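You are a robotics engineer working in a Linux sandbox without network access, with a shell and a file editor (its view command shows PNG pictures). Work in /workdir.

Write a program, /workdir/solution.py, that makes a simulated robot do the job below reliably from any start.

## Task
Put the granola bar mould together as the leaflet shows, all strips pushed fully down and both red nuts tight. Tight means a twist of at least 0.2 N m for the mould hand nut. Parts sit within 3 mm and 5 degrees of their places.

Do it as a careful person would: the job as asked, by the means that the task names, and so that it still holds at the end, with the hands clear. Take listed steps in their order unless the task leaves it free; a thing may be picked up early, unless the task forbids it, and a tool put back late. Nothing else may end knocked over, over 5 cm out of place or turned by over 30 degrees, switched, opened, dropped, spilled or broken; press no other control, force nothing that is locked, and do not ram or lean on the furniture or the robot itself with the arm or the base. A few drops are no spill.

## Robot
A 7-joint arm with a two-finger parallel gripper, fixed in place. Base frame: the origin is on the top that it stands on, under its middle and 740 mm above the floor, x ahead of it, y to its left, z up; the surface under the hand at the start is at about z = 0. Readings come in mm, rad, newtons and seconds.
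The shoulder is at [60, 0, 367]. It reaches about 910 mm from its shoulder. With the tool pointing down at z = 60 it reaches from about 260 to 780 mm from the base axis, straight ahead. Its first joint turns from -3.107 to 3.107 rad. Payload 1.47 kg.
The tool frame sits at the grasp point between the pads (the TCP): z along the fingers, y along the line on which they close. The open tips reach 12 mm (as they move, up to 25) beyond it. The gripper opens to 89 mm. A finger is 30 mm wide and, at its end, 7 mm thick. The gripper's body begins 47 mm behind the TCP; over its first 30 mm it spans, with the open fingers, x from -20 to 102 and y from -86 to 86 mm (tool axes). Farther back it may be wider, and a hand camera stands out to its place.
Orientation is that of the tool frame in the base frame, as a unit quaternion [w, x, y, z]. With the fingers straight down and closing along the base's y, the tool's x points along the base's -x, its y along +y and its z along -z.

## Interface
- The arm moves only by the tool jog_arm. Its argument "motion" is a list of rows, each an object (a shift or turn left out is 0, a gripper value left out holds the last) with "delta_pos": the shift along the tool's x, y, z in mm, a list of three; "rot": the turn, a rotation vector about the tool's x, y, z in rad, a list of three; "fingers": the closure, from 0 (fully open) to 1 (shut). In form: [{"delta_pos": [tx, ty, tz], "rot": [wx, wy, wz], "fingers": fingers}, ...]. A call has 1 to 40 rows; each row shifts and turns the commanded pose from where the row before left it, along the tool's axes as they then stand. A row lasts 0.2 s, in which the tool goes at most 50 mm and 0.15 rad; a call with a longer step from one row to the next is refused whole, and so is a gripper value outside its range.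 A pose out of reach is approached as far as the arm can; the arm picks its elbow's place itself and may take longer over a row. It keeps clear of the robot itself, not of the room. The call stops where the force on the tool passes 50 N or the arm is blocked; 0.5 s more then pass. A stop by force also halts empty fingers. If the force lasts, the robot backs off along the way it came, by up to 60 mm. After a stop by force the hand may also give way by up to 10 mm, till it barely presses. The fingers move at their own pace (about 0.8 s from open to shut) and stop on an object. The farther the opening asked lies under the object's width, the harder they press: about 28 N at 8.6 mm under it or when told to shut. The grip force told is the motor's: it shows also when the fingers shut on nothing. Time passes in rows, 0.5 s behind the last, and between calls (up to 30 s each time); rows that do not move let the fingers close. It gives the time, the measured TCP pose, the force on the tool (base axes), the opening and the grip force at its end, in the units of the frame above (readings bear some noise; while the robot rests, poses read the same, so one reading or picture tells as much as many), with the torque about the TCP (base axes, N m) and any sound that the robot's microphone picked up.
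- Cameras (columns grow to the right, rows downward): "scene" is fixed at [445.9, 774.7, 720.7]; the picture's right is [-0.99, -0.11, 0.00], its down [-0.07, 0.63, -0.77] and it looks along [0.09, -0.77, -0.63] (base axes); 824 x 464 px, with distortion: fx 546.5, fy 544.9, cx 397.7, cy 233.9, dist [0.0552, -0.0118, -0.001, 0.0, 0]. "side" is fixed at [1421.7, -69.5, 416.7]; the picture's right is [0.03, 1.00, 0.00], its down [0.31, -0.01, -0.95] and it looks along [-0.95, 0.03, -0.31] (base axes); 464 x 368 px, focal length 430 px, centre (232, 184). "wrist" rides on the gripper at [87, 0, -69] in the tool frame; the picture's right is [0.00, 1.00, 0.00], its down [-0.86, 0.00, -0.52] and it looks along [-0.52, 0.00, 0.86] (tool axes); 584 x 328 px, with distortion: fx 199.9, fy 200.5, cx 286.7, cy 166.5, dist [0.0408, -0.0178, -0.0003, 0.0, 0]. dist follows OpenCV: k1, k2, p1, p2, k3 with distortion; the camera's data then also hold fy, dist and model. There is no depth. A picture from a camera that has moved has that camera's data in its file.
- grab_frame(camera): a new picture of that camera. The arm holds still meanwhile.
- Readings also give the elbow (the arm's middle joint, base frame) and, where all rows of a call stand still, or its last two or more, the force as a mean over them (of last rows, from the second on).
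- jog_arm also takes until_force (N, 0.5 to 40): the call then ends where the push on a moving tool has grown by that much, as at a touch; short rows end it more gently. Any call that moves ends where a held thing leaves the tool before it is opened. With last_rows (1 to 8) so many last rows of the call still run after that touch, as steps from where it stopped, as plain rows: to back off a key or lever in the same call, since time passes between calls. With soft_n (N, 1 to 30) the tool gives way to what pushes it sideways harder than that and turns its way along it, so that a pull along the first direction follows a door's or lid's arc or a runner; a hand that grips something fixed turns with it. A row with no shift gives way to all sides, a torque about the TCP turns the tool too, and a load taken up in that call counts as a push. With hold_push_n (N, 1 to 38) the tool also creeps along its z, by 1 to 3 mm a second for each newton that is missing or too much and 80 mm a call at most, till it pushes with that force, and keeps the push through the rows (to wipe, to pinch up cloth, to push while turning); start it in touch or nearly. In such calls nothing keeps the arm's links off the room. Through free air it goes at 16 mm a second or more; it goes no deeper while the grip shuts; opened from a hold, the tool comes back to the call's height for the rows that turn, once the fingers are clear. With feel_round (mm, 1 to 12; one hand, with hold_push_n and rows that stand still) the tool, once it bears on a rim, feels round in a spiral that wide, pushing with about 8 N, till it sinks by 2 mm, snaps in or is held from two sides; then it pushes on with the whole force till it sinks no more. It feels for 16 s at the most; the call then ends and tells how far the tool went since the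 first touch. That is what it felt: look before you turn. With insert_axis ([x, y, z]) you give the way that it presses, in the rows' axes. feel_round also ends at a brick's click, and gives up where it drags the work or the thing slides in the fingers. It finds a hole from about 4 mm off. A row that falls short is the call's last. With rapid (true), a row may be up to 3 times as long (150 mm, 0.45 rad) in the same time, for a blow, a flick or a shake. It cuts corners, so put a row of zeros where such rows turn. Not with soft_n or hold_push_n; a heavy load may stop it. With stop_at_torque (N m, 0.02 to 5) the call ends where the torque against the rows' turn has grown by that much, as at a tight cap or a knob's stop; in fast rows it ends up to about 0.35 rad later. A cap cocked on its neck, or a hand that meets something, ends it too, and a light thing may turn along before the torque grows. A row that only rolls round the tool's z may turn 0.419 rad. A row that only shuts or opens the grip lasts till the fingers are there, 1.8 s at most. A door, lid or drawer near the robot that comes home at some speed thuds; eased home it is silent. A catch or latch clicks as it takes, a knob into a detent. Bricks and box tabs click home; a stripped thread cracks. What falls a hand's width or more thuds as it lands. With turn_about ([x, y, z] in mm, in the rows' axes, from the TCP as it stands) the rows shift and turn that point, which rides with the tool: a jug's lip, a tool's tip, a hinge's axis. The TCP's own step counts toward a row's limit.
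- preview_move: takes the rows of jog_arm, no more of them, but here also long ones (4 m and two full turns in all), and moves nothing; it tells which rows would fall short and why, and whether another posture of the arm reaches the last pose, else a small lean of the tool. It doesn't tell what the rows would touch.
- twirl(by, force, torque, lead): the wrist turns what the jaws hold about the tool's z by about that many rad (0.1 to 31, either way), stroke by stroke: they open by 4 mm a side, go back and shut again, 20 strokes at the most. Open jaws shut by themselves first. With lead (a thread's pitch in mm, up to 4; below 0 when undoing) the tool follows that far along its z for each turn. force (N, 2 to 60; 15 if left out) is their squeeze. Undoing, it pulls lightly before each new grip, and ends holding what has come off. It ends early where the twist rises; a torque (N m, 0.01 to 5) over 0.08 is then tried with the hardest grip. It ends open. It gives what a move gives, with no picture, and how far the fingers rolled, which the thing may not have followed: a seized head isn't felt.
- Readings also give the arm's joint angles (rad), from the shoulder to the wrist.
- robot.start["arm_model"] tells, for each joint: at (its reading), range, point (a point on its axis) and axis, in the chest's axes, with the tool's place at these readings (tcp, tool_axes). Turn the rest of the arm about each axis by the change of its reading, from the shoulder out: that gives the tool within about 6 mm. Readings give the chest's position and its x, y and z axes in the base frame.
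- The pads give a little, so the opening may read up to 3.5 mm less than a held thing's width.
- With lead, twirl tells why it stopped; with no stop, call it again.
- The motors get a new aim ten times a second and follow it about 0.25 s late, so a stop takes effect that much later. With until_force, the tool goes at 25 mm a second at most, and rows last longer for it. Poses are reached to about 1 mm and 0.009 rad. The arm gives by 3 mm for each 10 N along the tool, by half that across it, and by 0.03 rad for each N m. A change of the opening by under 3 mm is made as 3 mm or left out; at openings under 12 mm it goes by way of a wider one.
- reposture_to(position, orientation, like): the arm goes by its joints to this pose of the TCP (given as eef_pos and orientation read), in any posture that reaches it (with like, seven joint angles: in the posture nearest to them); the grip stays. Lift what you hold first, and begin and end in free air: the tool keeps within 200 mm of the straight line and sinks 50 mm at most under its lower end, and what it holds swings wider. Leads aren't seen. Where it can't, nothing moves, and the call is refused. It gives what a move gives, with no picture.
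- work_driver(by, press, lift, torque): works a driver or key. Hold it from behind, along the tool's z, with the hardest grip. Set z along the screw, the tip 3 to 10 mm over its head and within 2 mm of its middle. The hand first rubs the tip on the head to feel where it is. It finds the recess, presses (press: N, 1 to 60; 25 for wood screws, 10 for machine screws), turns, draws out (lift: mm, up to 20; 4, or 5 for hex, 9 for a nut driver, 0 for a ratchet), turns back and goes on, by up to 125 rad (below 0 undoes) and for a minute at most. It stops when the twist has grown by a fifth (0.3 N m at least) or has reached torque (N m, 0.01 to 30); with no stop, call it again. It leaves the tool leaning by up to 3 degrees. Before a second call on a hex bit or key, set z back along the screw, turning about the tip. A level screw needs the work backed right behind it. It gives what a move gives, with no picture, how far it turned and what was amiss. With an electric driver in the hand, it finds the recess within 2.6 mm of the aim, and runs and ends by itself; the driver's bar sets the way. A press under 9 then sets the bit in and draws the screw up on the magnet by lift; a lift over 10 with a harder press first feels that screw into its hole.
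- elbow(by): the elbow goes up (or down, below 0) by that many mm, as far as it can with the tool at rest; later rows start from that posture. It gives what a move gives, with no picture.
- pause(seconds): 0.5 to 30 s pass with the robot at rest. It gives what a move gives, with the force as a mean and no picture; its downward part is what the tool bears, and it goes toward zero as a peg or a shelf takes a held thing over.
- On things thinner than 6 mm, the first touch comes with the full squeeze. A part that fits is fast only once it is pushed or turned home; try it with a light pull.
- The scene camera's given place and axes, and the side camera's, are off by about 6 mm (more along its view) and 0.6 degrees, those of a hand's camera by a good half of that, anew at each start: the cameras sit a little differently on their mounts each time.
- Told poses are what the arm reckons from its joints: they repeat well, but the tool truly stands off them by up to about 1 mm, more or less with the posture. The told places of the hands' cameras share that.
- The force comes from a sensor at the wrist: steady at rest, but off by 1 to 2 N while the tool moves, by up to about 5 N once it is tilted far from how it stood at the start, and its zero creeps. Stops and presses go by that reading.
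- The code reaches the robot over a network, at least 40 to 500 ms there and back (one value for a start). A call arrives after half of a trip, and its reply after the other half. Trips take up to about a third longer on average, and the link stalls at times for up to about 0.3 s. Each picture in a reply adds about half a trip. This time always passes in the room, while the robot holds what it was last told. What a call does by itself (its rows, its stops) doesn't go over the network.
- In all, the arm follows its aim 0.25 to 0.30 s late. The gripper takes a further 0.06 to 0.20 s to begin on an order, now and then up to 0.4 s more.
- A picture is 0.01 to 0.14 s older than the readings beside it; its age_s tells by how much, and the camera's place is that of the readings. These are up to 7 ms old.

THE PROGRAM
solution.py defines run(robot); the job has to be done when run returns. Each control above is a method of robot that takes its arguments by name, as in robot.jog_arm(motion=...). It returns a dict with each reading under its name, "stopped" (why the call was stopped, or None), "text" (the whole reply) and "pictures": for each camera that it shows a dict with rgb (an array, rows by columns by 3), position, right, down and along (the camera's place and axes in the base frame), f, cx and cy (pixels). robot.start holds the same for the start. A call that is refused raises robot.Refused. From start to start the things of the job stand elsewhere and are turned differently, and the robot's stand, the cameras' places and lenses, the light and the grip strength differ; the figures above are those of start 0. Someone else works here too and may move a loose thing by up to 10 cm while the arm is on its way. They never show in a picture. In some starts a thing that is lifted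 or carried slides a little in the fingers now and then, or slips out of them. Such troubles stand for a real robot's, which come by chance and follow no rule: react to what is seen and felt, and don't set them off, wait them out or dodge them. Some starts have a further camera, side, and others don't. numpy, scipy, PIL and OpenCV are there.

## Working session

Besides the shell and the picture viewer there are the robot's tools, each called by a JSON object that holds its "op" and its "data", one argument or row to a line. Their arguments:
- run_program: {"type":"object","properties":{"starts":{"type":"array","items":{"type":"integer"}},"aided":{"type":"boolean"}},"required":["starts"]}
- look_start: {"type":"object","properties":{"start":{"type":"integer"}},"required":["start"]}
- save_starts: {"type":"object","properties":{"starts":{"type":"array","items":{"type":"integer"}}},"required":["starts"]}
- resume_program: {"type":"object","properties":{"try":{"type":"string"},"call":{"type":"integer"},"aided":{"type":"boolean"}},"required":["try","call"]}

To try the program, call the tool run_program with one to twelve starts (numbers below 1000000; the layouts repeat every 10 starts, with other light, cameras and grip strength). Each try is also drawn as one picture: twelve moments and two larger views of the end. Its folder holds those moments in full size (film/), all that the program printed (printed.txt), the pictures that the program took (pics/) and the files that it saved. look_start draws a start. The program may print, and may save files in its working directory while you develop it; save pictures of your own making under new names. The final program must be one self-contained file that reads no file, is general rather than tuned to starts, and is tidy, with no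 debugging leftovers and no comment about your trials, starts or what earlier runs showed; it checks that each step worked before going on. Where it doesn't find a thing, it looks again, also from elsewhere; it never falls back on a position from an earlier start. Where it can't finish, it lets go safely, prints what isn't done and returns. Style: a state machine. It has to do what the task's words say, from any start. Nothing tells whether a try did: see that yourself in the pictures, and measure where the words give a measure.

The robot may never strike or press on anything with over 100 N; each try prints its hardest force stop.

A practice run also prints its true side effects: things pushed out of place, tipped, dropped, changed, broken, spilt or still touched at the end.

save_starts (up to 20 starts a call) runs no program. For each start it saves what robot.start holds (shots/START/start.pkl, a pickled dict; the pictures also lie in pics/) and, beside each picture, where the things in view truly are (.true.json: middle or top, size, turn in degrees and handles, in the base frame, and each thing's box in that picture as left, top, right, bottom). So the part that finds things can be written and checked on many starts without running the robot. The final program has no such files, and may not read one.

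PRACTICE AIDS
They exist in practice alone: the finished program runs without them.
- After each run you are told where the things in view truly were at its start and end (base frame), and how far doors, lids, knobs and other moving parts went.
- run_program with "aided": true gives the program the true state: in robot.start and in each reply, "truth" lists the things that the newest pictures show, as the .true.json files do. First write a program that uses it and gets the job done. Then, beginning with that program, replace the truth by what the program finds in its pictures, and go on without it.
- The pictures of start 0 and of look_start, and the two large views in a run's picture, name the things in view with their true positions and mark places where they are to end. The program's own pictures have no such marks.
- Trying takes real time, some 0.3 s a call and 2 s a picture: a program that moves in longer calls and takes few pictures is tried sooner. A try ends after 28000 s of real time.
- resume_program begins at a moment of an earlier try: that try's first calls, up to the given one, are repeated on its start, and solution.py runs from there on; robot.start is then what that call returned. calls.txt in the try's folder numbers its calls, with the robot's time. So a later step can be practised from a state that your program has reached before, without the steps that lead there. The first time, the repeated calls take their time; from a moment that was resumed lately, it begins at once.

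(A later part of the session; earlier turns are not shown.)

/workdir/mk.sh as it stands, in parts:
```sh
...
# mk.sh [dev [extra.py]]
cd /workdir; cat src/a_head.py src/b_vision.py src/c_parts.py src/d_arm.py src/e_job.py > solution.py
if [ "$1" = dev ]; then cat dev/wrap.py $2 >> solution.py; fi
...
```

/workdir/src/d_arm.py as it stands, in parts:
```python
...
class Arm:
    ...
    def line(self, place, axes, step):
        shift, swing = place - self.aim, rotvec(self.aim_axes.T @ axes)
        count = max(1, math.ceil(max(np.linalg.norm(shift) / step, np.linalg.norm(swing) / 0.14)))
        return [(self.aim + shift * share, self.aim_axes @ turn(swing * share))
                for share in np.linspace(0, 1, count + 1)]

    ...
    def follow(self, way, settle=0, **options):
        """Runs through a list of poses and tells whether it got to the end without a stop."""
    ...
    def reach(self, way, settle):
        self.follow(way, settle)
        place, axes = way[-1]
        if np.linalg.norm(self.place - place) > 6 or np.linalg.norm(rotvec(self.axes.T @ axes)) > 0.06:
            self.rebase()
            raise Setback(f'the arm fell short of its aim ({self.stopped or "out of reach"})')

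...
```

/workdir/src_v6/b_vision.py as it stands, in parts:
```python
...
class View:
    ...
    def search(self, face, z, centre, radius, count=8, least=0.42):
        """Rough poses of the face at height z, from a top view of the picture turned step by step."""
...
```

{"op": "run_program", "data": {
  "starts": [25,32,33,34,35,36]
}}

```text
start 25: the program ran to its end; ended at 1058 s after 583 calls; force stops 0; side effects: none; picture: runs/042_start25/film.png
truly, at the start (base frame, mm): end wall middle [782.0, -162.0, 19.0], turned 137.0 degrees; bar divider middle [761.0, -184.0, 19.0], turned 137.0 degrees; end wall middle [740.0, -207.0, 19.0], turned 137.0 degrees; bar divider middle [718.0, -230.0, 19.0], turned 137.0 degrees; bar divider middle [697.0, -252.0, 19.0], turned 137.0 degrees; bar divider middle [676.0, -275.0, 19.0], turned 137.0 degrees; long rail middle [655.0, -298.0, 22.0], turned 137.0 degrees; long rail middle [634.0, -321.0, 22.0], turned 137.0 degrees; long rail middle [613.0, -343.0, 22.0], turned 137.0 degrees; pressing plate middle [323.0, 175.0, 21.0], turned 140.0 degrees; clamp bar middle [240.0, 101.0, 20.0], turned 140.0 degrees; mould hand nut middle [420.0, 220.0, 14.0], turned 140.0 degrees; mould hand nut middle [352.0, 278.0, 14.0], turned 140.0 degrees; bar mould slab middle [463.0, -74.0, 53.0], turned 135.0 degrees; bar mould leaflet middle [319.0, -264.0, 133.0], turned 135.0 degrees; bar mould fittings tray middle [298.0, 169.0, 8.0], turned 140.0 degrees
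truly, at the end (base frame, mm): end wall middle [522.0, -133.0, 37.0], turned -135.0 degrees; bar divider middle [497.0, -109.0, 37.0], turned -135.0 degrees; end wall middle [403.0, -14.0, 37.0], turned -135.0 degrees; bar divider middle [451.0, -62.0, 37.0], turned -135.0 degrees; bar divider middle [474.0, -85.0, 37.0], turned -135.0 degrees; bar divider middle [427.0, -39.0, 37.0], turned -135.0 degrees; long rail middle [462.0, -74.0, 34.0], turned 135.0 degrees; long rail middle [426.0, -111.0, 34.0], turned 135.0 degrees; long rail middle [499.0, -37.0, 34.0], turned 135.0 degrees; pressing plate middle [463.0, -75.0, 62.0], turned 135.0 degrees; clamp bar middle [463.0, -75.0, 83.0], turned 135.0 degrees; mould hand nut middle [540.0, -151.0, 97.0], turned 145.0 degrees; mould hand nut middle [385.0, 3.0, 97.0], turned 129.0 degrees; bar mould slab middle [463.0, -74.0, 53.0], turned 135.0 degrees; bar mould leaflet middle [319.0, -264.0, 133.0], turned 135.0 degrees; bar mould fittings tray middle [298.0, 169.0, 8.0], turned 140.0 degrees
nut turned with 0.43 N m
nut turned with 0.41 N m
nut turned with 0.46 N m
the mould is put together

start 32: the program ran to its end; ended at 1355 s after 600 calls; force stops 0; side effects: none; picture: runs/042_start32/film.png
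truly, at the start (base frame, mm): end wall middle [769.0, -154.0, 19.0], turned 140.0 degrees; bar divider middle [749.0, -178.0, 19.0], turned 140.0 degrees; end wall middle [729.0, -201.0, 19.0], turned 140.0 degrees; bar divider middle [708.0, -225.0, 19.0], turned 140.0 degrees; bar divider middle [688.0, -249.0, 19.0], turned 140.0 degrees; bar divider middle [668.0, -272.0, 19.0], turned 140.0 degrees; long rail middle [648.0, -296.0, 22.0], turned 140.0 degrees; long rail middle [628.0, -319.0, 22.0], turned 140.0 degrees; long rail middle [608.0, -343.0, 22.0], turned 140.0 degrees; pressing plate middle [306.0, 165.0, 21.0], turned 123.0 degrees; clamp bar middle [205.0, 118.0, 20.0], turned 123.0 degrees; mould hand nut middle [412.0, 181.0, 14.0], turned 123.0 degrees; mould hand nut middle [363.0, 257.0, 14.0], turned 123.0 degrees; bar mould slab middle [463.0, -74.0, 53.0], turned 135.0 degrees; bar mould leaflet middle [289.0, -258.0, 133.0], turned 134.0 degrees
truly, at the end (base frame, mm): end wall middle [522.0, -133.0, 37.0], turned -135.0 degrees; bar divider middle [498.0, -108.0, 37.0], turned -135.0 degrees; end wall middle [404.0, -14.0, 37.0], turned -135.0 degrees; bar divider middle [475.0, -85.0, 37.0], turned -135.0 degrees; bar divider middle [428.0, -39.0, 37.0], turned -135.0 degrees; bar divider middle [451.0, -62.0, 37.0], turned -135.0 degrees; long rail middle [426.0, -111.0, 34.0], turned 135.0 degrees; long rail middle [463.0, -74.0, 34.0], turned 135.0 degrees; long rail middle [500.0, -37.0, 34.0], turned 135.0 degrees; pressing plate middle [464.0, -74.0, 62.0], turned 135.0 degrees; clamp bar middle [463.0, -75.0, 83.0], turned 135.0 degrees; mould hand nut middle [386.0, 3.0, 97.0], turned 132.0 degrees; mould hand nut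 middle [540.0, -151.0, 97.0], turned 114.0 degrees; bar mould slab middle [463.0, -74.0, 53.0], turned 135.0 degrees; bar mould leaflet middle [289.0, -258.0, 133.0], turned 134.0 degrees; bar mould fittings tray middle [281.0, 167.0, 8.0], turned 123.0 degrees
nut turned with 0.54 N m
nut turned with 0.41 N m
nut turned with 0.45 N m
the mould is put together

start 33: the program ran to its end; ended at 1073 s after 611 calls; force stops 0; side effects: none; picture: runs/042_start33/film.png
truly, at the start (base frame, mm): end wall middle [797.0, -187.0, 19.0], turned 133.0 degrees; bar divider middle [774.0, -208.0, 19.0], turned 133.0 degrees; end wall middle [751.0, -229.0, 19.0], turned 133.0 degrees; bar divider middle [729.0, -250.0, 19.0], turned 133.0 degrees; bar divider middle [706.0, -271.0, 19.0], turned 133.0 degrees; bar divider middle [683.0, -293.0, 19.0], turned 133.0 degrees; long rail middle [660.0, -314.0, 22.0], turned 133.0 degrees; long rail middle [638.0, -335.0, 22.0], turned 133.0 degrees; long rail middle [615.0, -356.0, 22.0], turned 133.0 degrees; pressing plate middle [295.0, 159.0, 21.0], turned 134.0 degrees; clamp bar middle [205.0, 94.0, 20.0], turned 134.0 degrees; mould hand nut middle [396.0, 195.0, 14.0], turned 134.0 degrees; mould hand nut middle [334.0, 259.0, 14.0], turned 134.0 degrees; bar mould fittings tray middle [270.0, 156.0, 8.0], turned 134.0 degrees
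truly, at the end (base frame, mm): end wall middle [404.0, -14.0, 37.0], turned -135.0 degrees; bar divider middle [475.0, -85.0, 37.0], turned -135.0 degrees; end wall middle [523.0, -133.0, 37.0], turned -135.0 degrees; bar divider middle [498.0, -109.0, 37.0], turned -135.0 degrees; bar divider middle [428.0, -39.0, 37.0], turned -135.0 degrees; bar divider middle [452.0, -62.0, 37.0], turned -135.0 degrees; long rail middle [500.0, -37.0, 34.0], turned 135.0 degrees; long rail middle [463.0, -74.0, 34.0], turned 135.0 degrees; long rail middle [427.0, -111.0, 34.0], turned 135.0 degrees; pressing plate middle [462.0, -74.0, 62.0], turned 135.0 degrees; clamp bar middle [463.0, -75.0, 83.0], turned 135.0 degrees; mould hand nut middle [540.0, -151.0, 97.0], turned 132.0 degrees; mould hand nut middle [386.0, 3.0, 97.0], turned 127.0 degrees; bar mould slab middle [463.0, -74.0, 53.0], turned 135.0 degrees; bar mould fittings tray middle [270.0, 156.0, 8.0], turned 134.0 degrees; bar mould leaflet middle [306.0, -295.0, 133.0], turned 130.0 degrees
long rail: slipped out of the fingers in GRASP
SEEK: the arm fell short of its aim (stopped in row 3: the held thing left the tool; the commanded pose is now the measured one)
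nut turned with 0.42 N m
nut turned with 0.60 N m
nut turned with 0.50 N m
the mould is put together

start 34: the program ran to its end; ended at 1146 s after 594 calls; force stops 0; side effects: none; picture: runs/042_start34/film.png
truly, at the start (base frame, mm): end wall middle [779.0, -160.0, 19.0], turned 137.0 degrees; bar divider middle [758.0, -183.0, 19.0], turned 137.0 degrees; end wall middle [736.0, -205.0, 19.0], turned 137.0 degrees; bar divider middle [715.0, -228.0, 19.0], turned 137.0 degrees; bar divider middle [694.0, -250.0, 19.0], turned 137.0 degrees; bar divider middle [673.0, -273.0, 19.0], turned 137.0 degrees; long rail middle [651.0, -296.0, 22.0], turned 137.0 degrees; long rail middle [630.0, -318.0, 22.0], turned 137.0 degrees; long rail middle [609.0, -341.0, 22.0], turned 137.0 degrees; pressing plate middle [303.0, 154.0, 21.0], turned 137.0 degrees; clamp bar middle [216.0, 85.0, 20.0], turned 137.0 degrees; mould hand nut middle [403.0, 195.0, 14.0], turned 137.0 degrees; mould hand nut middle [337.0, 257.0, 14.0], turned 137.0 degrees; bar mould leaflet middle [303.0, -286.0, 133.0], turned 132.0 degrees; bar mould parts tray middle [694.0, -250.0, 7.0], turned 137.0 degrees
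truly, at the end (base frame, mm): end wall middle [522.0, -134.0, 37.0], turned -135.0 degrees; bar divider middle [498.0, -109.0, 37.0], turned -135.0 degrees; end wall middle [404.0, -15.0, 37.0], turned -135.0 degrees; bar divider middle [428.0, -39.0, 37.0], turned -135.0 degrees; bar divider middle [451.0, -63.0, 37.0], turned -135.0 degrees; bar divider middle [475.0, -86.0, 37.0], turned -135.0 degrees; long rail middle [463.0, -74.0, 34.0], turned 135.0 degrees; long rail middle [500.0, -38.0, 34.0], turned 135.0 degrees; long rail middle [426.0, -111.0, 34.0], turned 135.0 degrees; pressing plate middle [463.0, -74.0, 62.0], turned 135.0 degrees; clamp bar middle [463.0, -74.0, 83.0], turned 135.0 degrees; mould hand nut middle [386.0, 3.0, 97.0], turned 126.0 degrees; mould hand nut middle [540.0, -151.0, 97.0], turned 131.0 degrees; bar mould slab middle [463.0, -74.0, 53.0], turned 135.0 degrees; bar mould fittings tray middle [278.0, 150.0, 8.0], turned 137.0 degrees; bar mould leaflet middle [303.0, -286.0, 133.0], turned 132.0 degrees
nut turned with 0.47 N m
nut turned with 0.49 N m
nut turned with 0.43 N m
the mould is put together

start 35: the program ran to its end; ended at 1059 s after 592 calls; force stops 0; side effects: none; picture: runs/042_start35/film.png
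truly, at the start (base frame, mm): end wall middle [782.0, -162.0, 19.0], turned 137.0 degrees; bar divider middle [761.0, -184.0, 19.0], turned 137.0 degrees; end wall middle [740.0, -207.0, 19.0], turned 137.0 degrees; bar divider middle [718.0, -230.0, 19.0], turned 137.0 degrees; bar divider middle [697.0, -252.0, 19.0], turned 137.0 degrees; bar divider middle [676.0, -275.0, 19.0], turned 137.0 degrees; long rail middle [655.0, -298.0, 22.0], turned 137.0 degrees; long rail middle [634.0, -321.0, 22.0], turned 137.0 degrees; long rail middle [613.0, -343.0, 22.0], turned 137.0 degrees; pressing plate middle [323.0, 175.0, 21.0], turned 140.0 degrees; clamp bar middle [240.0, 101.0, 20.0], turned 140.0 degrees; mould hand nut middle [420.0, 220.0, 14.0], turned 140.0 degrees; mould hand nut middle [352.0, 278.0, 14.0], turned 140.0 degrees; bar mould leaflet middle [319.0, -264.0, 133.0], turned 135.0 degrees; bar mould slab middle [463.0, -74.0, 53.0], turned 135.0 degrees
truly, at the end (base frame, mm): end wall middle [403.0, -14.0, 37.0], turned -135.0 degrees; bar divider middle [496.0, -109.0, 37.0], turned -135.0 degrees; end wall middle [521.0, -133.0, 37.0], turned -135.0 degrees; bar divider middle [427.0, -39.0, 37.0], turned -135.0 degrees; bar divider middle [450.0, -62.0, 37.0], turned -135.0 degrees; bar divider middle [474.0, -85.0, 37.0], turned -135.0 degrees; long rail middle [425.0, -111.0, 34.0], turned 135.0 degrees; long rail middle [462.0, -74.0, 34.0], turned 135.0 degrees; long rail middle [498.0, -37.0, 34.0], turned 135.0 degrees; pressing plate middle [463.0, -74.0, 62.0], turned 135.0 degrees; clamp bar middle [463.0, -74.0, 83.0], turned 135.0 degrees; mould hand nut middle [385.0, 3.0, 97.0], turned 138.0 degrees; mould hand nut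 middle [540.0, -151.0, 97.0], turned 135.0 degrees; bar mould slab middle [462.0, -74.0, 53.0], turned 135.0 degrees; bar mould leaflet middle [319.0, -264.0, 133.0], turned 135.0 degrees; bar mould fittings tray middle [298.0, 169.0, 8.0], turned 140.0 degrees
nut turned with 0.44 N m
nut turned with 0.44 N m
nut turned with 0.43 N m
the mould is put together

start 36: the program ran to its end; ended at 1031 s after 592 calls; force stops 0; side effects: none; picture: runs/042_start36/film.png
truly, at the start (base frame, mm): end wall middle [783.0, -182.0, 19.0], turned 129.0 degrees; bar divider middle [758.0, -202.0, 19.0], turned 129.0 degrees; end wall middle [734.0, -221.0, 19.0], turned 129.0 degrees; bar divider middle [710.0, -241.0, 19.0], turned 129.0 degrees; bar divider middle [686.0, -260.0, 19.0], turned 129.0 degrees; bar divider middle [662.0, -280.0, 19.0], turned 129.0 degrees; long rail middle [638.0, -299.0, 22.0], turned 129.0 degrees; long rail middle [614.0, -319.0, 22.0], turned 129.0 degrees; long rail middle [590.0, -338.0, 22.0], turned 129.0 degrees; pressing plate middle [297.0, 158.0, 21.0], turned 141.0 degrees; clamp bar middle [217.0, 82.0, 20.0], turned 141.0 degrees; mould hand nut middle [394.0, 207.0, 14.0], turned 141.0 degrees; mould hand nut middle [324.0, 263.0, 14.0], turned 141.0 degrees; bar mould slab middle [463.0, -74.0, 53.0], turned 135.0 degrees; bar mould leaflet middle [305.0, -273.0, 133.0], turned 135.0 degrees; bar mould fittings tray middle [273.0, 152.0, 8.0], turned 141.0 degrees
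truly, at the end (base frame, mm): end wall middle [402.0, -15.0, 37.0], turned -135.0 degrees; bar divider middle [450.0, -62.0, 37.0], turned -135.0 degrees; end wall middle [521.0, -133.0, 37.0], turned -135.0 degrees; bar divider middle [473.0, -85.0, 37.0], turned -135.0 degrees; bar divider middle [427.0, -39.0, 37.0], turned -135.0 degrees; bar divider middle [497.0, -109.0, 37.0], turned -135.0 degrees; long rail middle [499.0, -37.0, 34.0], turned 135.0 degrees; long rail middle [462.0, -74.0, 34.0], turned 135.0 degrees; long rail middle [425.0, -111.0, 34.0], turned 135.0 degrees; pressing plate middle [463.0, -74.0, 62.0], turned 135.0 degrees; clamp bar middle [462.0, -75.0, 83.0], turned 135.0 degrees; mould hand nut middle [385.0, 3.0, 97.0], turned 142.0 degrees; mould hand nut middle [540.0, -151.0, 97.0], turned 136.0 degrees; bar mould slab middle [463.0, -74.0, 53.0], turned 135.0 degrees; bar mould fittings tray middle [273.0, 152.0, 8.0], turned 141.0 degrees; bar mould leaflet middle [305.0, -273.0, 133.0], turned 135.0 degrees
nut turned with 0.42 N m
nut turned with 0.48 N m
nut turned with 0.46 N m
the mould is put together
```

```bash
cd /workdir; grep -n "slipped" -B14 -A30 runs/042_start33/out.txt | cut -c1-190; for s in 25 32 33 34 35 36; do echo $s; grep -c . runs/042_start$s/out.txt; python3 - <<EOF
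import re
m=0
for l in open('runs/042_start$s/out.txt'):
    g=re.search(r'F \[([^\]]*)\]',l)
    if g:
        f=[float(x) for x in g.group(1).split(',')]; n=sum(x*x for x in f)**.5
        if n>m: m=n; L=l
print(m, L[:120])
EOF
done
```

```text
116-   93 pic 17
117-STATE AIM long rail call 93 [ 659.74 -312.4    38.59  132.87]
118-   94 7  [666.1, -318.9, 179.7] F [0.0, -0.3, 0.1] Tz -0.01 w 88.8 t 182.4 J [-21  50 -11  68   8  59  16]  
119-   95 4  [666.1, -319.2, 137.7] F [0.1, -0.5, 0.5] Tz -0.01 w 88.8 t 183.9 J [-21  54 -10  70   9  54  15]  
120-   96 pic 18
121-STATE GRASP long rail call 96 [ 660.35 -312.95   39.78  132.78]
122-   97 1  [666.0, -319.2, 137.6] F [0.1, -0.2, 0.4] Tz -0.01 w 20.8 t 185.8 J [-21  54 -10  70   9  54  15]  
123-   98 1  [659.4, -312.1, 137.9] F [0.0, -0.5, 0.2] Tz -0.01 w 20.8 t 186.6 J [-20  51 -11  74   9  52  16]  
124-   99 3  [658.9, -312.4, 99.4] F [0.2, -0.3, 0.3] Tz -0.01 w 20.8 t 187.9 J [-20  55 -10  74   9  49  15]  
125-   100 20 {'until_force': 7} [658.5, -311.5, 41.7] F [0.1, -0.2, 0.4] Tz -0.01 w 20.8 t 192.5 J [-21  62  -9  72  10  44  15]  
126-   101 1  [658.7, -311.5, 41.6] F [0.1, -0.2, 0.6] Tz -0.01 w 4.8 t 193.8 J [-21  62  -9  72  10  44  15]  
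127-   102 pic 19
128-  fit grasp [ 660.77 -312.57   39.4   132.9 ] [0.67 0.62 0.   0.   0.   1.  ] 
129-   103 2  [658.5, -311.8, 64.6] F [-0.2, -0.1, 1.4] Tz -0.01 w 0.0 t 195.0 J [-21  59 -10  73  10  46  15]  
130:long rail: slipped out of the fingers in GRASP
131-STATE SEEK long rail call 103 
132-   104 4  [659.4, -312.1, 123.1] F [0.1, -0.5, 0.2] Tz 0.0 w 0.0 t 196.3 J [-20  53 -10  74   9  51  15] stopped in row 3: the held thing left the tool; the commanded pose is now t 
133-SEEK: the arm fell short of its aim (stopped in row 3: the held thing left the tool; the commanded pose is now the measured one)
134-STATE SEEK long rail call 104 
135-   105 2  [659.4, -311.4, 180.1] F [-0.1, -0.2, 0.2] Tz -0.02 w 0.0 t 197.3 J [-20  48 -11  73   8  57  16]  
136-   106 1  [659.7, -311.5, 179.6] F [0.0, -0.1, 0.3] Tz -0.01 w 88.8 t 198.9 J [-20  48 -11  73   8  57  16]  
137-   107 4  [658.8, -312.3, 279.5] F [0.1, -0.4, 0.0] Tz -0.01 w 88.8 t 200.4 J [-20  43 -12  65   7  70  16]  
138-   108 7  [612.9, -290.1, 339.8] F [0.1, 0.0, 0.2] Tz -0.03 w 88.8 t 202.4 J [-19  16  -9 102   5  43  -6]  
139-   109 pic 20
140-STATE AIM long rail call 109 [ 659.27 -311.53   39.71  132.36]
141-   110 7  [673.8, -326.8, 179.8] F [0.0, -0.3, 0.3] Tz -0.01 w 88.8 t 205.0 J [-18  47 -13  78   7  46  17]  
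142-   111 4  [673.3, -327.1, 139.2] F [0.0, -0.2, 0.3] Tz -0.02 w 88.8 t 206.5 J [-18  50 -12  79   8  41  17]  
143-   112 pic 21
144-STATE GRASP long rail call 112 [ 659.52 -312.2    39.65  132.4 ]
145-   113 1  [673.3, -327.0, 139.2] F [-0.1, -0.1, 0.1] Tz -0.02 w 20.8 t 208.0 J [-18  50 -12  79   8  41  17]  
146-   114 1  [687.0, -341.3, 139.1] F [0.0, -0.1, 0.3] Tz -0.01 w 20.8 t 208.9 J [-20  54 -12  71   8  45  17]  
147-   115 3  [686.4, -341.8, 102.3] F [0.1, -0.2, 0.1] Tz -0.01 w 20.8 t 210.1 J [-20  58 -12  71   8  41  17]  
148-   116 20 {'until_force': 7} [687.0, -342.1, 43.2] F [0.2, -0.2, 0.3] Tz -0.01 w 20.8 t 214.7 J [-21  65 -11  67   9  37  17]  
149-   117 1  [687.0, -342.1, 43.1] F [-0.3, -0.3, 0.3] Tz 0.0 w 4.8 t 216.0 J [-21  65 -11  67   8  37  17]  
150-   118 pic 22
151-  fit grasp [ 660.52 -312.7    39.83  132.62] [0.4  0.44 0.   0.   0.   0.  ] 
152-   119 2  [686.5, -341.8, 65.1] F [0.0, 0.0, -0.1] Tz -0.01 w 4.8 t 217.1 J [-21  63 -11  69   8  38  17]  
153-STATE CARRY long rail call 119 
154-   120 4  [686.2, -341.5, 179.4] F [0.1, -0.1, -0.1] Tz -0.02 w 4.8 t 218.5 J [-20  51 -12  71   7  49  17]  
155-   121 16  [452.8, -82.5, 189.6] F [0.1, -0.1, -0.1] Tz -0.01 w 4.8 t 222.4 J [-20   0   8 142   0  37 -57]  
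156-   122 pic 23
157-  fit watch_slab [462.72 -73.69  21.39 135.09] [0.97 0.1  0.87 0.61] 
158-STATE SEAT long rail call 122 (array([462.64, -73.49,  21.5 , 135.09]), 'table -0.5 jaw -0.56')
159-   123 15  [517.9, -75.6, 180.2] F [0.0, -0.3, -0.1] Tz 0.0 w 4.8 t 226.1 J [-10   8   2 137 -16  26  50]  
160-   124 23 {'until_force': 8} [517.4, -74.6, 81.4] F [-0.1, -0.2, 0.3] Tz 0.0 w 4.8 t 231.3 J [ -5  24  -5 137 -25  11  59]  
25
713
6.044832503882965    463 1  [385.5, 3.0, 114.5] F [2.3, 4.1, -3.8] Tz 0.26 w 26.0 t 857.5 J [ -4   2   5 159  -1  19 -71]  

32
730
10.409610943738484    82 20 {'hold_push_n': 10} [464.0, -74.3, 50.9] F [-0.2, -0.4, 10.4] Tz 0.04 w 4.9 t 205.7 J [ -7  25  -3 140   2  14 
33
748
7.226340706055867    430 11 {'stop_at_torque': 0.25} [385.6, 2.1, 114.4] F [-2.6, -5.5, 3.9] Tz 0.02 w 26.0 t 778.2 J [  8   2  -8 158   1
34
724
4.827007354458868    469 1  [385.9, 2.5, 114.0] F [-2.4, -3.5, -2.3] Tz 0.15 w 26.8 t 922.4 J [ -4   2   4 158  -1  20 -68]  

35
722
10.304368005850725    395 20 {'hold_push_n': 10} [386.2, 3.6, 118.9] F [0.0, -0.3, 10.3] Tz 0.01 w 25.7 t 732.6 J [ -3   1   4 159  -1  20 
36
722
5.420332093147061    567 1  [539.7, -149.5, 114.1] F [3.3, 0.0, -4.3] Tz 0.49 w 25.6 t 995.5 J [-28  27  11 121  -9  33 -75]  
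```

View /workdir/runs/042_start33/film.png

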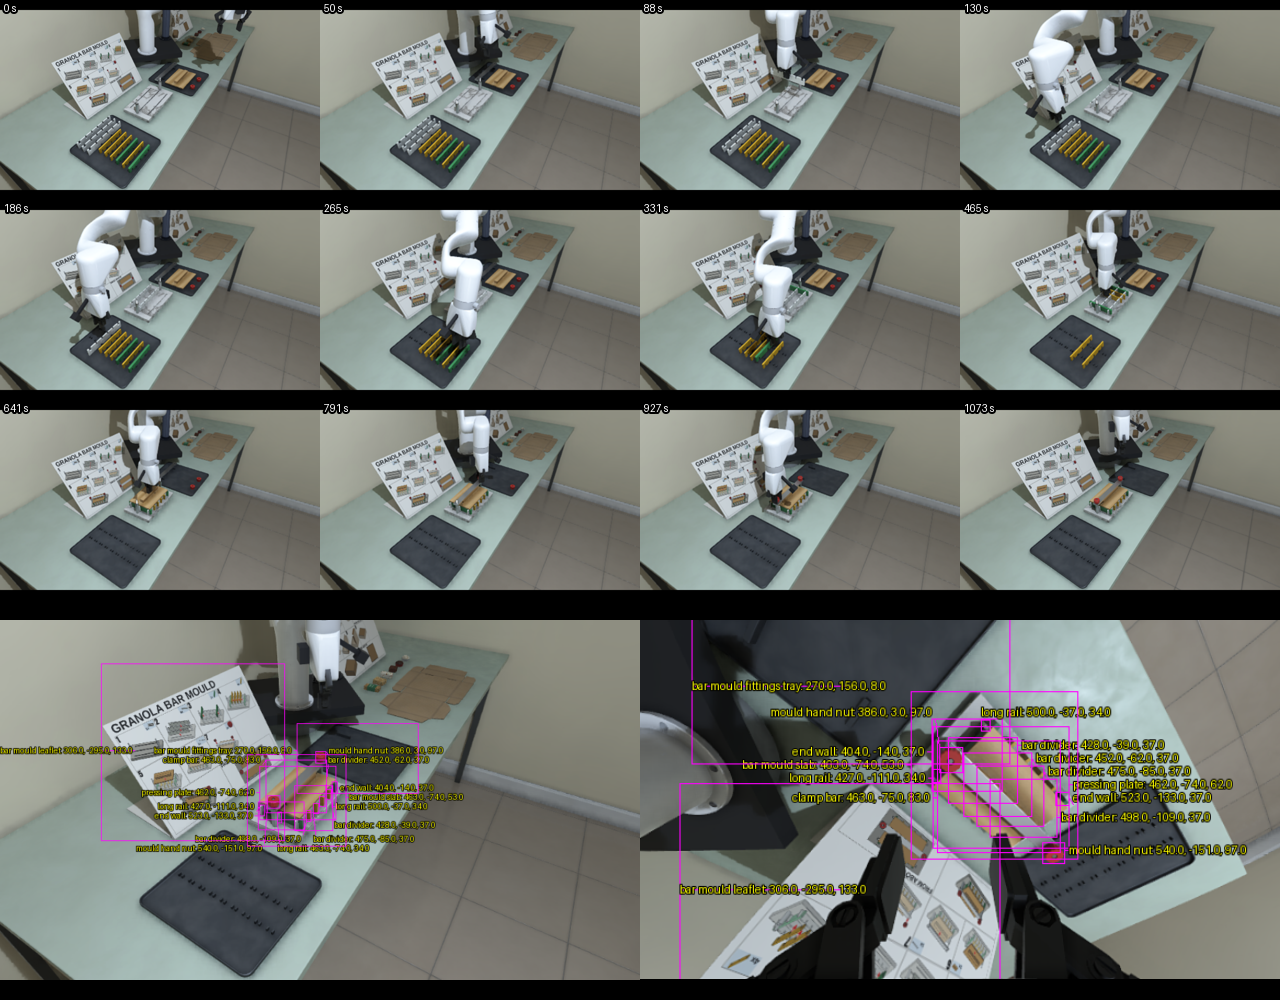

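```bash
cd /workdir; python3 - <<'EOF'
def sub(path, a, b):
    s=open(path).read(); assert s.count(a)==1, (path,a); open(path,'w').write(s.replace(a,b))
D='src/d_arm.py'
sub(D,'''        self.follow(way, settle)
        place, axes = way[-1]
''','''        place, axes = way[-1]
        if not self.follow(way, settle) and 'left' in self.stopped:     # a loss that is known already
            self.follow(self.line(place, axes, step=30), settle)
''')
EOF
cat > dev/d2.py <<'EOF'
SEED = 1; UNTIL = 99
WHICH = lambda rng: [rng.integers(3, 9), rng.integers(9, 11), rng.integers(11, 13)]
EOF
./mk.sh dev "dev/drop.py dev/d2.py"
```

```text
(no output)
```

{"op": "run_program", "data": {
  "starts": [37,38,39,43,54,55]
}}

```text
start 37: the program ran to its end; ended at 1299 s after 705 calls; force stops 0; side effects: mould nut0 on the floor; picture: runs/043_start37/film.png
truly, at the start (base frame, mm): end wall middle [774.0, -162.0, 19.0], turned 135.0 degrees; bar divider middle [752.0, -184.0, 19.0], turned 135.0 degrees; end wall middle [730.0, -206.0, 19.0], turned 135.0 degrees; bar divider middle [708.0, -228.0, 19.0], turned 135.0 degrees; bar divider middle [686.0, -250.0, 19.0], turned 135.0 degrees; bar divider middle [664.0, -272.0, 19.0], turned 135.0 degrees; long rail middle [642.0, -294.0, 22.0], turned 135.0 degrees; long rail middle [621.0, -316.0, 22.0], turned 135.0 degrees; long rail middle [599.0, -338.0, 22.0], turned 135.0 degrees; pressing plate middle [279.0, 180.0, 21.0], turned 140.0 degrees; clamp bar middle [197.0, 105.0, 20.0], turned 140.0 degrees; mould hand nut middle [376.0, 226.0, 14.0], turned 140.0 degrees; mould hand nut middle [307.0, 284.0, 14.0], turned 140.0 degrees; bar mould slab middle [463.0, -74.0, 53.0], turned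 135.0 degrees; bar mould leaflet middle [267.0, -240.0, 133.0], turned 133.0 degrees; bar mould parts tray middle [686.0, -250.0, 7.0], turned 135.0 degrees
truly, at the end (base frame, mm): end wall middle [404.0, -15.0, 37.0], turned -135.0 degrees; bar divider middle [498.0, -109.0, 37.0], turned -135.0 degrees; end wall middle [522.0, -134.0, 37.0], turned -135.0 degrees; bar divider middle [474.0, -86.0, 37.0], turned -135.0 degrees; bar divider middle [451.0, -63.0, 37.0], turned -135.0 degrees; bar divider middle [428.0, -39.0, 37.0], turned -135.0 degrees; long rail middle [463.0, -75.0, 34.0], turned 135.0 degrees; long rail middle [500.0, -38.0, 34.0], turned 135.0 degrees; long rail middle [426.0, -111.0, 34.0], turned 135.0 degrees; pressing plate middle [464.0, -75.0, 62.0], turned 135.0 degrees; clamp bar middle [463.0, -75.0, 83.0], turned 135.0 degrees; mould hand nut middle [320.0, 809.0, -730.0], turned -109.0 degrees; mould hand nut middle [386.0, 3.0, 97.0], turned 106.0 degrees; bar mould fittings tray middle [254.0, 174.0, 8.0], turned 140.0 degrees
PLAN {7: 53.5177332433591, 9: 86.27584306491451, 12: 62.85460546849158}
FORCED DROP divider [ 690.4 -210.9  121.9]
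divider: slipped out of the fingers in CARRY
clamp bar: slipped out of the fingers in GRASP
GRASP: the arm fell short of its aim (out of reach)
GRASP: the arm fell short of its aim (out of reach)
nut turned with 0.45 N m
FORCED DROP nut [377.1 226.3 105.4]
nut: slipped out of the fingers in CARRY
SEEK: no loose nut is in view
SEEK: no loose nut is in view
SEEK: no loose nut is in view
SEEK: no loose nut is in view
not done: nut

start 38: the program ran to its end; ended at 1301 s after 747 calls; force stops 0; side effects: none; picture: runs/043_start38/film.png
truly, at the start (base frame, mm): end wall middle [767.0, -172.0, 19.0], turned 135.0 degrees; bar divider middle [745.0, -194.0, 19.0], turned 135.0 degrees; end wall middle [723.0, -216.0, 19.0], turned 135.0 degrees; bar divider middle [701.0, -238.0, 19.0], turned 135.0 degrees; bar divider middle [679.0, -259.0, 19.0], turned 135.0 degrees; bar divider middle [657.0, -281.0, 19.0], turned 135.0 degrees; long rail middle [635.0, -303.0, 22.0], turned 135.0 degrees; long rail middle [613.0, -325.0, 22.0], turned 135.0 degrees; long rail middle [591.0, -347.0, 22.0], turned 135.0 degrees; pressing plate middle [305.0, 199.0, 21.0], turned 140.0 degrees; clamp bar middle [222.0, 125.0, 20.0], turned 140.0 degrees; mould hand nut middle [403.0, 244.0, 14.0], turned 140.0 degrees; mould hand nut middle [334.0, 303.0, 14.0], turned 140.0 degrees; bar mould slab middle [463.0, -74.0, 53.0], turned 135.0 degrees; bar mould leaflet middle [264.0, -249.0, 133.0], turned 133.0 degrees; bar mould parts tray middle [679.0, -259.0, 7.0], turned 135.0 degrees
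truly, at the end (base frame, mm): end wall middle [403.0, -15.0, 37.0], turned -135.0 degrees; bar divider middle [497.0, -109.0, 37.0], turned -135.0 degrees; end wall middle [522.0, -133.0, 37.0], turned -135.0 degrees; bar divider middle [451.0, -62.0, 37.0], turned -135.0 degrees; bar divider middle [474.0, -86.0, 37.0], turned -135.0 degrees; bar divider middle [427.0, -39.0, 37.0], turned -135.0 degrees; long rail middle [499.0, -37.0, 34.0], turned 135.0 degrees; long rail middle [426.0, -111.0, 34.0], turned 135.0 degrees; long rail middle [463.0, -74.0, 34.0], turned 135.0 degrees; pressing plate middle [463.0, -75.0, 62.0], turned 135.0 degrees; clamp bar middle [463.0, -75.0, 83.0], turned 135.0 degrees; mould hand nut middle [540.0, -151.0, 97.0], turned 138.0 degrees; mould hand nut middle [385.0, 3.0, 97.0], turned 173.0 degrees; bar mould slab middle [463.0, -74.0, 53.0], turned 135.0 degrees; bar mould leaflet middle [264.0, -249.0, 133.0], turned 133.0 degrees; bar mould fittings tray middle [280.0, 193.0, 8.0], turned 140.0 degrees
PLAN {8: 90.16746826476842, 10: 122.08153509726084, 11: 39.79079882183257}
FORCED DROP divider [ 724.8 -174.9  151.9]
divider: slipped out of the fingers in CARRY
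FORCED DROP clamp bar [303.3 141.  105.8]
clamp bar: slipped out of the fingers in CARRY
FORCED DROP nut [334.2 301.8  80. ]
nut: slipped out of the fingers in CARRY
nut turned with 0.45 N m
nut turned with 0.45 N m
nut turned with 0.49 N m
the mould is put together

start 39: the program ran to its end; ended at 1443 s after 829 calls; force stops 0; side effects: none; picture: runs/043_start39/film.png
truly, at the start (base frame, mm): end wall middle [782.0, -181.0, 19.0], turned 141.0 degrees; bar divider middle [763.0, -204.0, 19.0], turned 141.0 degrees; end wall middle [743.0, -228.0, 19.0], turned 141.0 degrees; bar divider middle [723.0, -252.0, 19.0], turned 141.0 degrees; bar divider middle [704.0, -276.0, 19.0], turned 141.0 degrees; bar divider middle [684.0, -300.0, 19.0], turned 141.0 degrees; long rail middle [664.0, -324.0, 22.0], turned 141.0 degrees; long rail middle [645.0, -348.0, 22.0], turned 141.0 degrees; long rail middle [625.0, -372.0, 22.0], turned 141.0 degrees; pressing plate middle [296.0, 163.0, 21.0], turned 133.0 degrees; clamp bar middle [205.0, 99.0, 20.0], turned 133.0 degrees; mould hand nut middle [399.0, 196.0, 14.0], turned 133.0 degrees; mould hand nut middle [338.0, 262.0, 14.0], turned 133.0 degrees; bar mould leaflet middle [279.0, -253.0, 133.0], turned 135.0 degrees; bar mould slab middle [463.0, -74.0, 53.0], turned 135.0 degrees; bar mould parts tray middle [704.0, -276.0, 7.0], turned 141.0 degrees
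truly, at the end (base frame, mm): end wall middle [404.0, -16.0, 37.0], turned -136.0 degrees; bar divider middle [497.0, -112.0, 37.0], turned -136.0 degrees; end wall middle [520.0, -138.0, 37.0], turned 44.0 degrees; bar divider middle [428.0, -41.0, 37.0], turned -136.0 degrees; bar divider middle [451.0, -65.0, 37.0], turned -136.0 degrees; bar divider middle [474.0, -89.0, 37.0], turned -136.0 degrees; long rail middle [500.0, -41.0, 34.0], turned 134.0 degrees; long rail middle [425.0, -113.0, 34.0], turned 134.0 degrees; long rail middle [462.0, -77.0, 34.0], turned 134.0 degrees; pressing plate middle [463.0, -77.0, 62.0], turned 134.0 degrees; clamp bar middle [462.0, -77.0, 83.0], turned 133.0 degrees; mould hand nut middle [387.0, 2.0, 97.0], turned 136.0 degrees; mould hand nut middle [537.0, -156.0, 97.0], turned -44.0 degrees; bar mould slab middle [462.0, -77.0, 53.0], turned 134.0 degrees; bar mould leaflet middle [279.0, -253.0, 133.0], turned 135.0 degrees; bar mould fittings tray middle [271.0, 160.0, 8.0], turned 133.0 degrees
PLAN {4: 86.20119065911257, 9: 36.193771083852255, 11: 116.40825829545118}
FORCED DROP end wall [ 720.9 -210.6  152.2]
end wall: slipped out of the fingers in CARRY
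FORCED DROP nut [338.8 262.6 154.8]
nut: slipped out of the fingers in CARRY
STUDY_NUT: the fingers did not shut on the nut
STUDY_NUT: the fingers did not shut on the nut
STUDY_NUT: the fingers did not shut on the nut
nut turned with 0.42 N m
nut turned with 0.42 N m
nut turned with 0.49 N m
the mould is put together

start 43: the simulator could not run this start; take another

start 54: the program ran to its end; ended at 1506 s after 908 calls; force stops 0; side effects: none; picture: runs/043_start54/film.png
truly, at the start (base frame, mm): end wall middle [779.0, -160.0, 19.0], turned 137.0 degrees; bar divider middle [758.0, -183.0, 19.0], turned 137.0 degrees; end wall middle [736.0, -205.0, 19.0], turned 137.0 degrees; bar divider middle [715.0, -228.0, 19.0], turned 137.0 degrees; bar divider middle [694.0, -250.0, 19.0], turned 137.0 degrees; bar divider middle [673.0, -273.0, 19.0], turned 137.0 degrees; long rail middle [651.0, -296.0, 22.0], turned 137.0 degrees; long rail middle [630.0, -318.0, 22.0], turned 137.0 degrees; long rail middle [609.0, -341.0, 22.0], turned 137.0 degrees; pressing plate middle [303.0, 154.0, 21.0], turned 137.0 degrees; clamp bar middle [216.0, 85.0, 20.0], turned 137.0 degrees; mould hand nut middle [403.0, 195.0, 14.0], turned 137.0 degrees; mould hand nut middle [337.0, 257.0, 14.0], turned 137.0 degrees; bar mould leaflet middle [303.0, -283.0, 133.0], turned 133.0 degrees; bar mould slab middle [463.0, -74.0, 53.0], turned 135.0 degrees; bar mould parts tray middle [694.0, -250.0, 7.0], turned 137.0 degrees
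truly, at the end (base frame, mm): end wall middle [403.0, -15.0, 37.0], turned -135.0 degrees; bar divider middle [498.0, -110.0, 37.0], turned -135.0 degrees; end wall middle [522.0, -134.0, 37.0], turned -135.0 degrees; bar divider middle [474.0, -86.0, 37.0], turned -135.0 degrees; bar divider middle [427.0, -40.0, 37.0], turned -135.0 degrees; bar divider middle [451.0, -63.0, 37.0], turned -135.0 degrees; long rail middle [426.0, -112.0, 34.0], turned 135.0 degrees; long rail middle [499.0, -38.0, 34.0], turned 135.0 degrees; long rail middle [463.0, -75.0, 34.0], turned 135.0 degrees; pressing plate middle [463.0, -74.0, 62.0], turned 135.0 degrees; clamp bar middle [462.0, -74.0, 83.0], turned 135.0 degrees; mould hand nut middle [540.0, -151.0, 97.0], turned 61.0 degrees; mould hand nut middle [386.0, 3.0, 97.0], turned 132.0 degrees; bar mould slab middle [463.0, -74.0, 53.0], turned 135.0 degrees; bar mould fittings tray middle [278.0, 150.0, 8.0], turned 137.0 degrees; bar mould leaflet middle [303.0, -283.0, 133.0], turned 133.0 degrees
FORCED DROP end wall [ 756.2 -139.5  179.4]
end wall: slipped out of the fingers in CARRY
RETRIEVE: the fingers did not shut on the end wall
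RETRIEVE: the fingers did not shut on the end wall
RETRIEVE: the fingers did not shut on the end wall
RETRIEVE: the fingers did not shut on the end wall
RETRIEVE: the fingers did not shut on the end wall
nut turned with 0.41 N m
FORCED DROP nut [403.3 194.  155.7]
nut: slipped out of the fingers in CARRY
STUDY_NUT: the fingers did not shut on the nut
nut turned with 0.41 N m
nut turned with 0.52 N m
the mould is put together

start 55: the program ran to its end; ended at 2115 s after 1083 calls; force stops 0; side effects: none; picture: runs/043_start55/film.png
truly, at the start (base frame, mm): end wall middle [782.0, -162.0, 19.0], turned 137.0 degrees; bar divider middle [761.0, -184.0, 19.0], turned 137.0 degrees; end wall middle [740.0, -207.0, 19.0], turned 137.0 degrees; bar divider middle [718.0, -230.0, 19.0], turned 137.0 degrees; bar divider middle [697.0, -252.0, 19.0], turned 137.0 degrees; bar divider middle [676.0, -275.0, 19.0], turned 137.0 degrees; long rail middle [655.0, -298.0, 22.0], turned 137.0 degrees; long rail middle [634.0, -321.0, 22.0], turned 137.0 degrees; long rail middle [613.0, -343.0, 22.0], turned 137.0 degrees; pressing plate middle [323.0, 175.0, 21.0], turned 140.0 degrees; clamp bar middle [240.0, 101.0, 20.0], turned 140.0 degrees; mould hand nut middle [420.0, 220.0, 14.0], turned 140.0 degrees; mould hand nut middle [352.0, 278.0, 14.0], turned 140.0 degrees; bar mould leaflet middle [325.0, -266.0, 133.0], turned 135.0 degrees; bar mould slab middle [463.0, -74.0, 53.0], turned 135.0 degrees
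truly, at the end (base frame, mm): end wall middle [403.0, -14.0, 37.0], turned -135.0 degrees; bar divider middle [498.0, -108.0, 37.0], turned -135.0 degrees; end wall middle [522.0, -133.0, 37.0], turned -135.0 degrees; bar divider middle [451.0, -62.0, 37.0], turned -135.0 degrees; bar divider middle [428.0, -39.0, 37.0], turned -135.0 degrees; bar divider middle [475.0, -85.0, 37.0], turned -135.0 degrees; long rail middle [426.0, -110.0, 34.0], turned 135.0 degrees; long rail middle [500.0, -37.0, 34.0], turned 135.0 degrees; long rail middle [463.0, -74.0, 34.0], turned 135.0 degrees; pressing plate middle [464.0, -74.0, 62.0], turned 135.0 degrees; clamp bar middle [463.0, -74.0, 83.0], turned 135.0 degrees; mould hand nut middle [423.0, 223.0, 14.0], turned 40.0 degrees; mould hand nut middle [386.0, 3.0, 97.0], turned 134.0 degrees; bar mould fittings tray middle [298.0, 169.0, 8.0], turned 140.0 degrees; bar mould slab middle [463.0, -74.0, 53.0], turned 135.0 degrees
FORCED DROP nut [420.3 219.3 131. ]
nut: slipped out of the fingers in CARRY
STUDY_NUT: the fingers did not shut on the nut
STUDY_NUT: the fingers did not shut on the nut
STUDY_NUT: the fingers did not shut on the nut
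STUDY_NUT: the fingers did not shut on the nut
STUDY_NUT: the fingers did not shut on the nut
STUDY_NUT: the fingers did not shut on the nut
STUDY_NUT: the fingers did not shut on the nut
STUDY_NUT: the fingers did not shut on the nut
STUDY_NUT: the fingers did not shut on the nut
STUDY_NUT: the fingers did not shut on the nut
STUDY_NUT: the fingers did not shut on the nut
not done: nut
```

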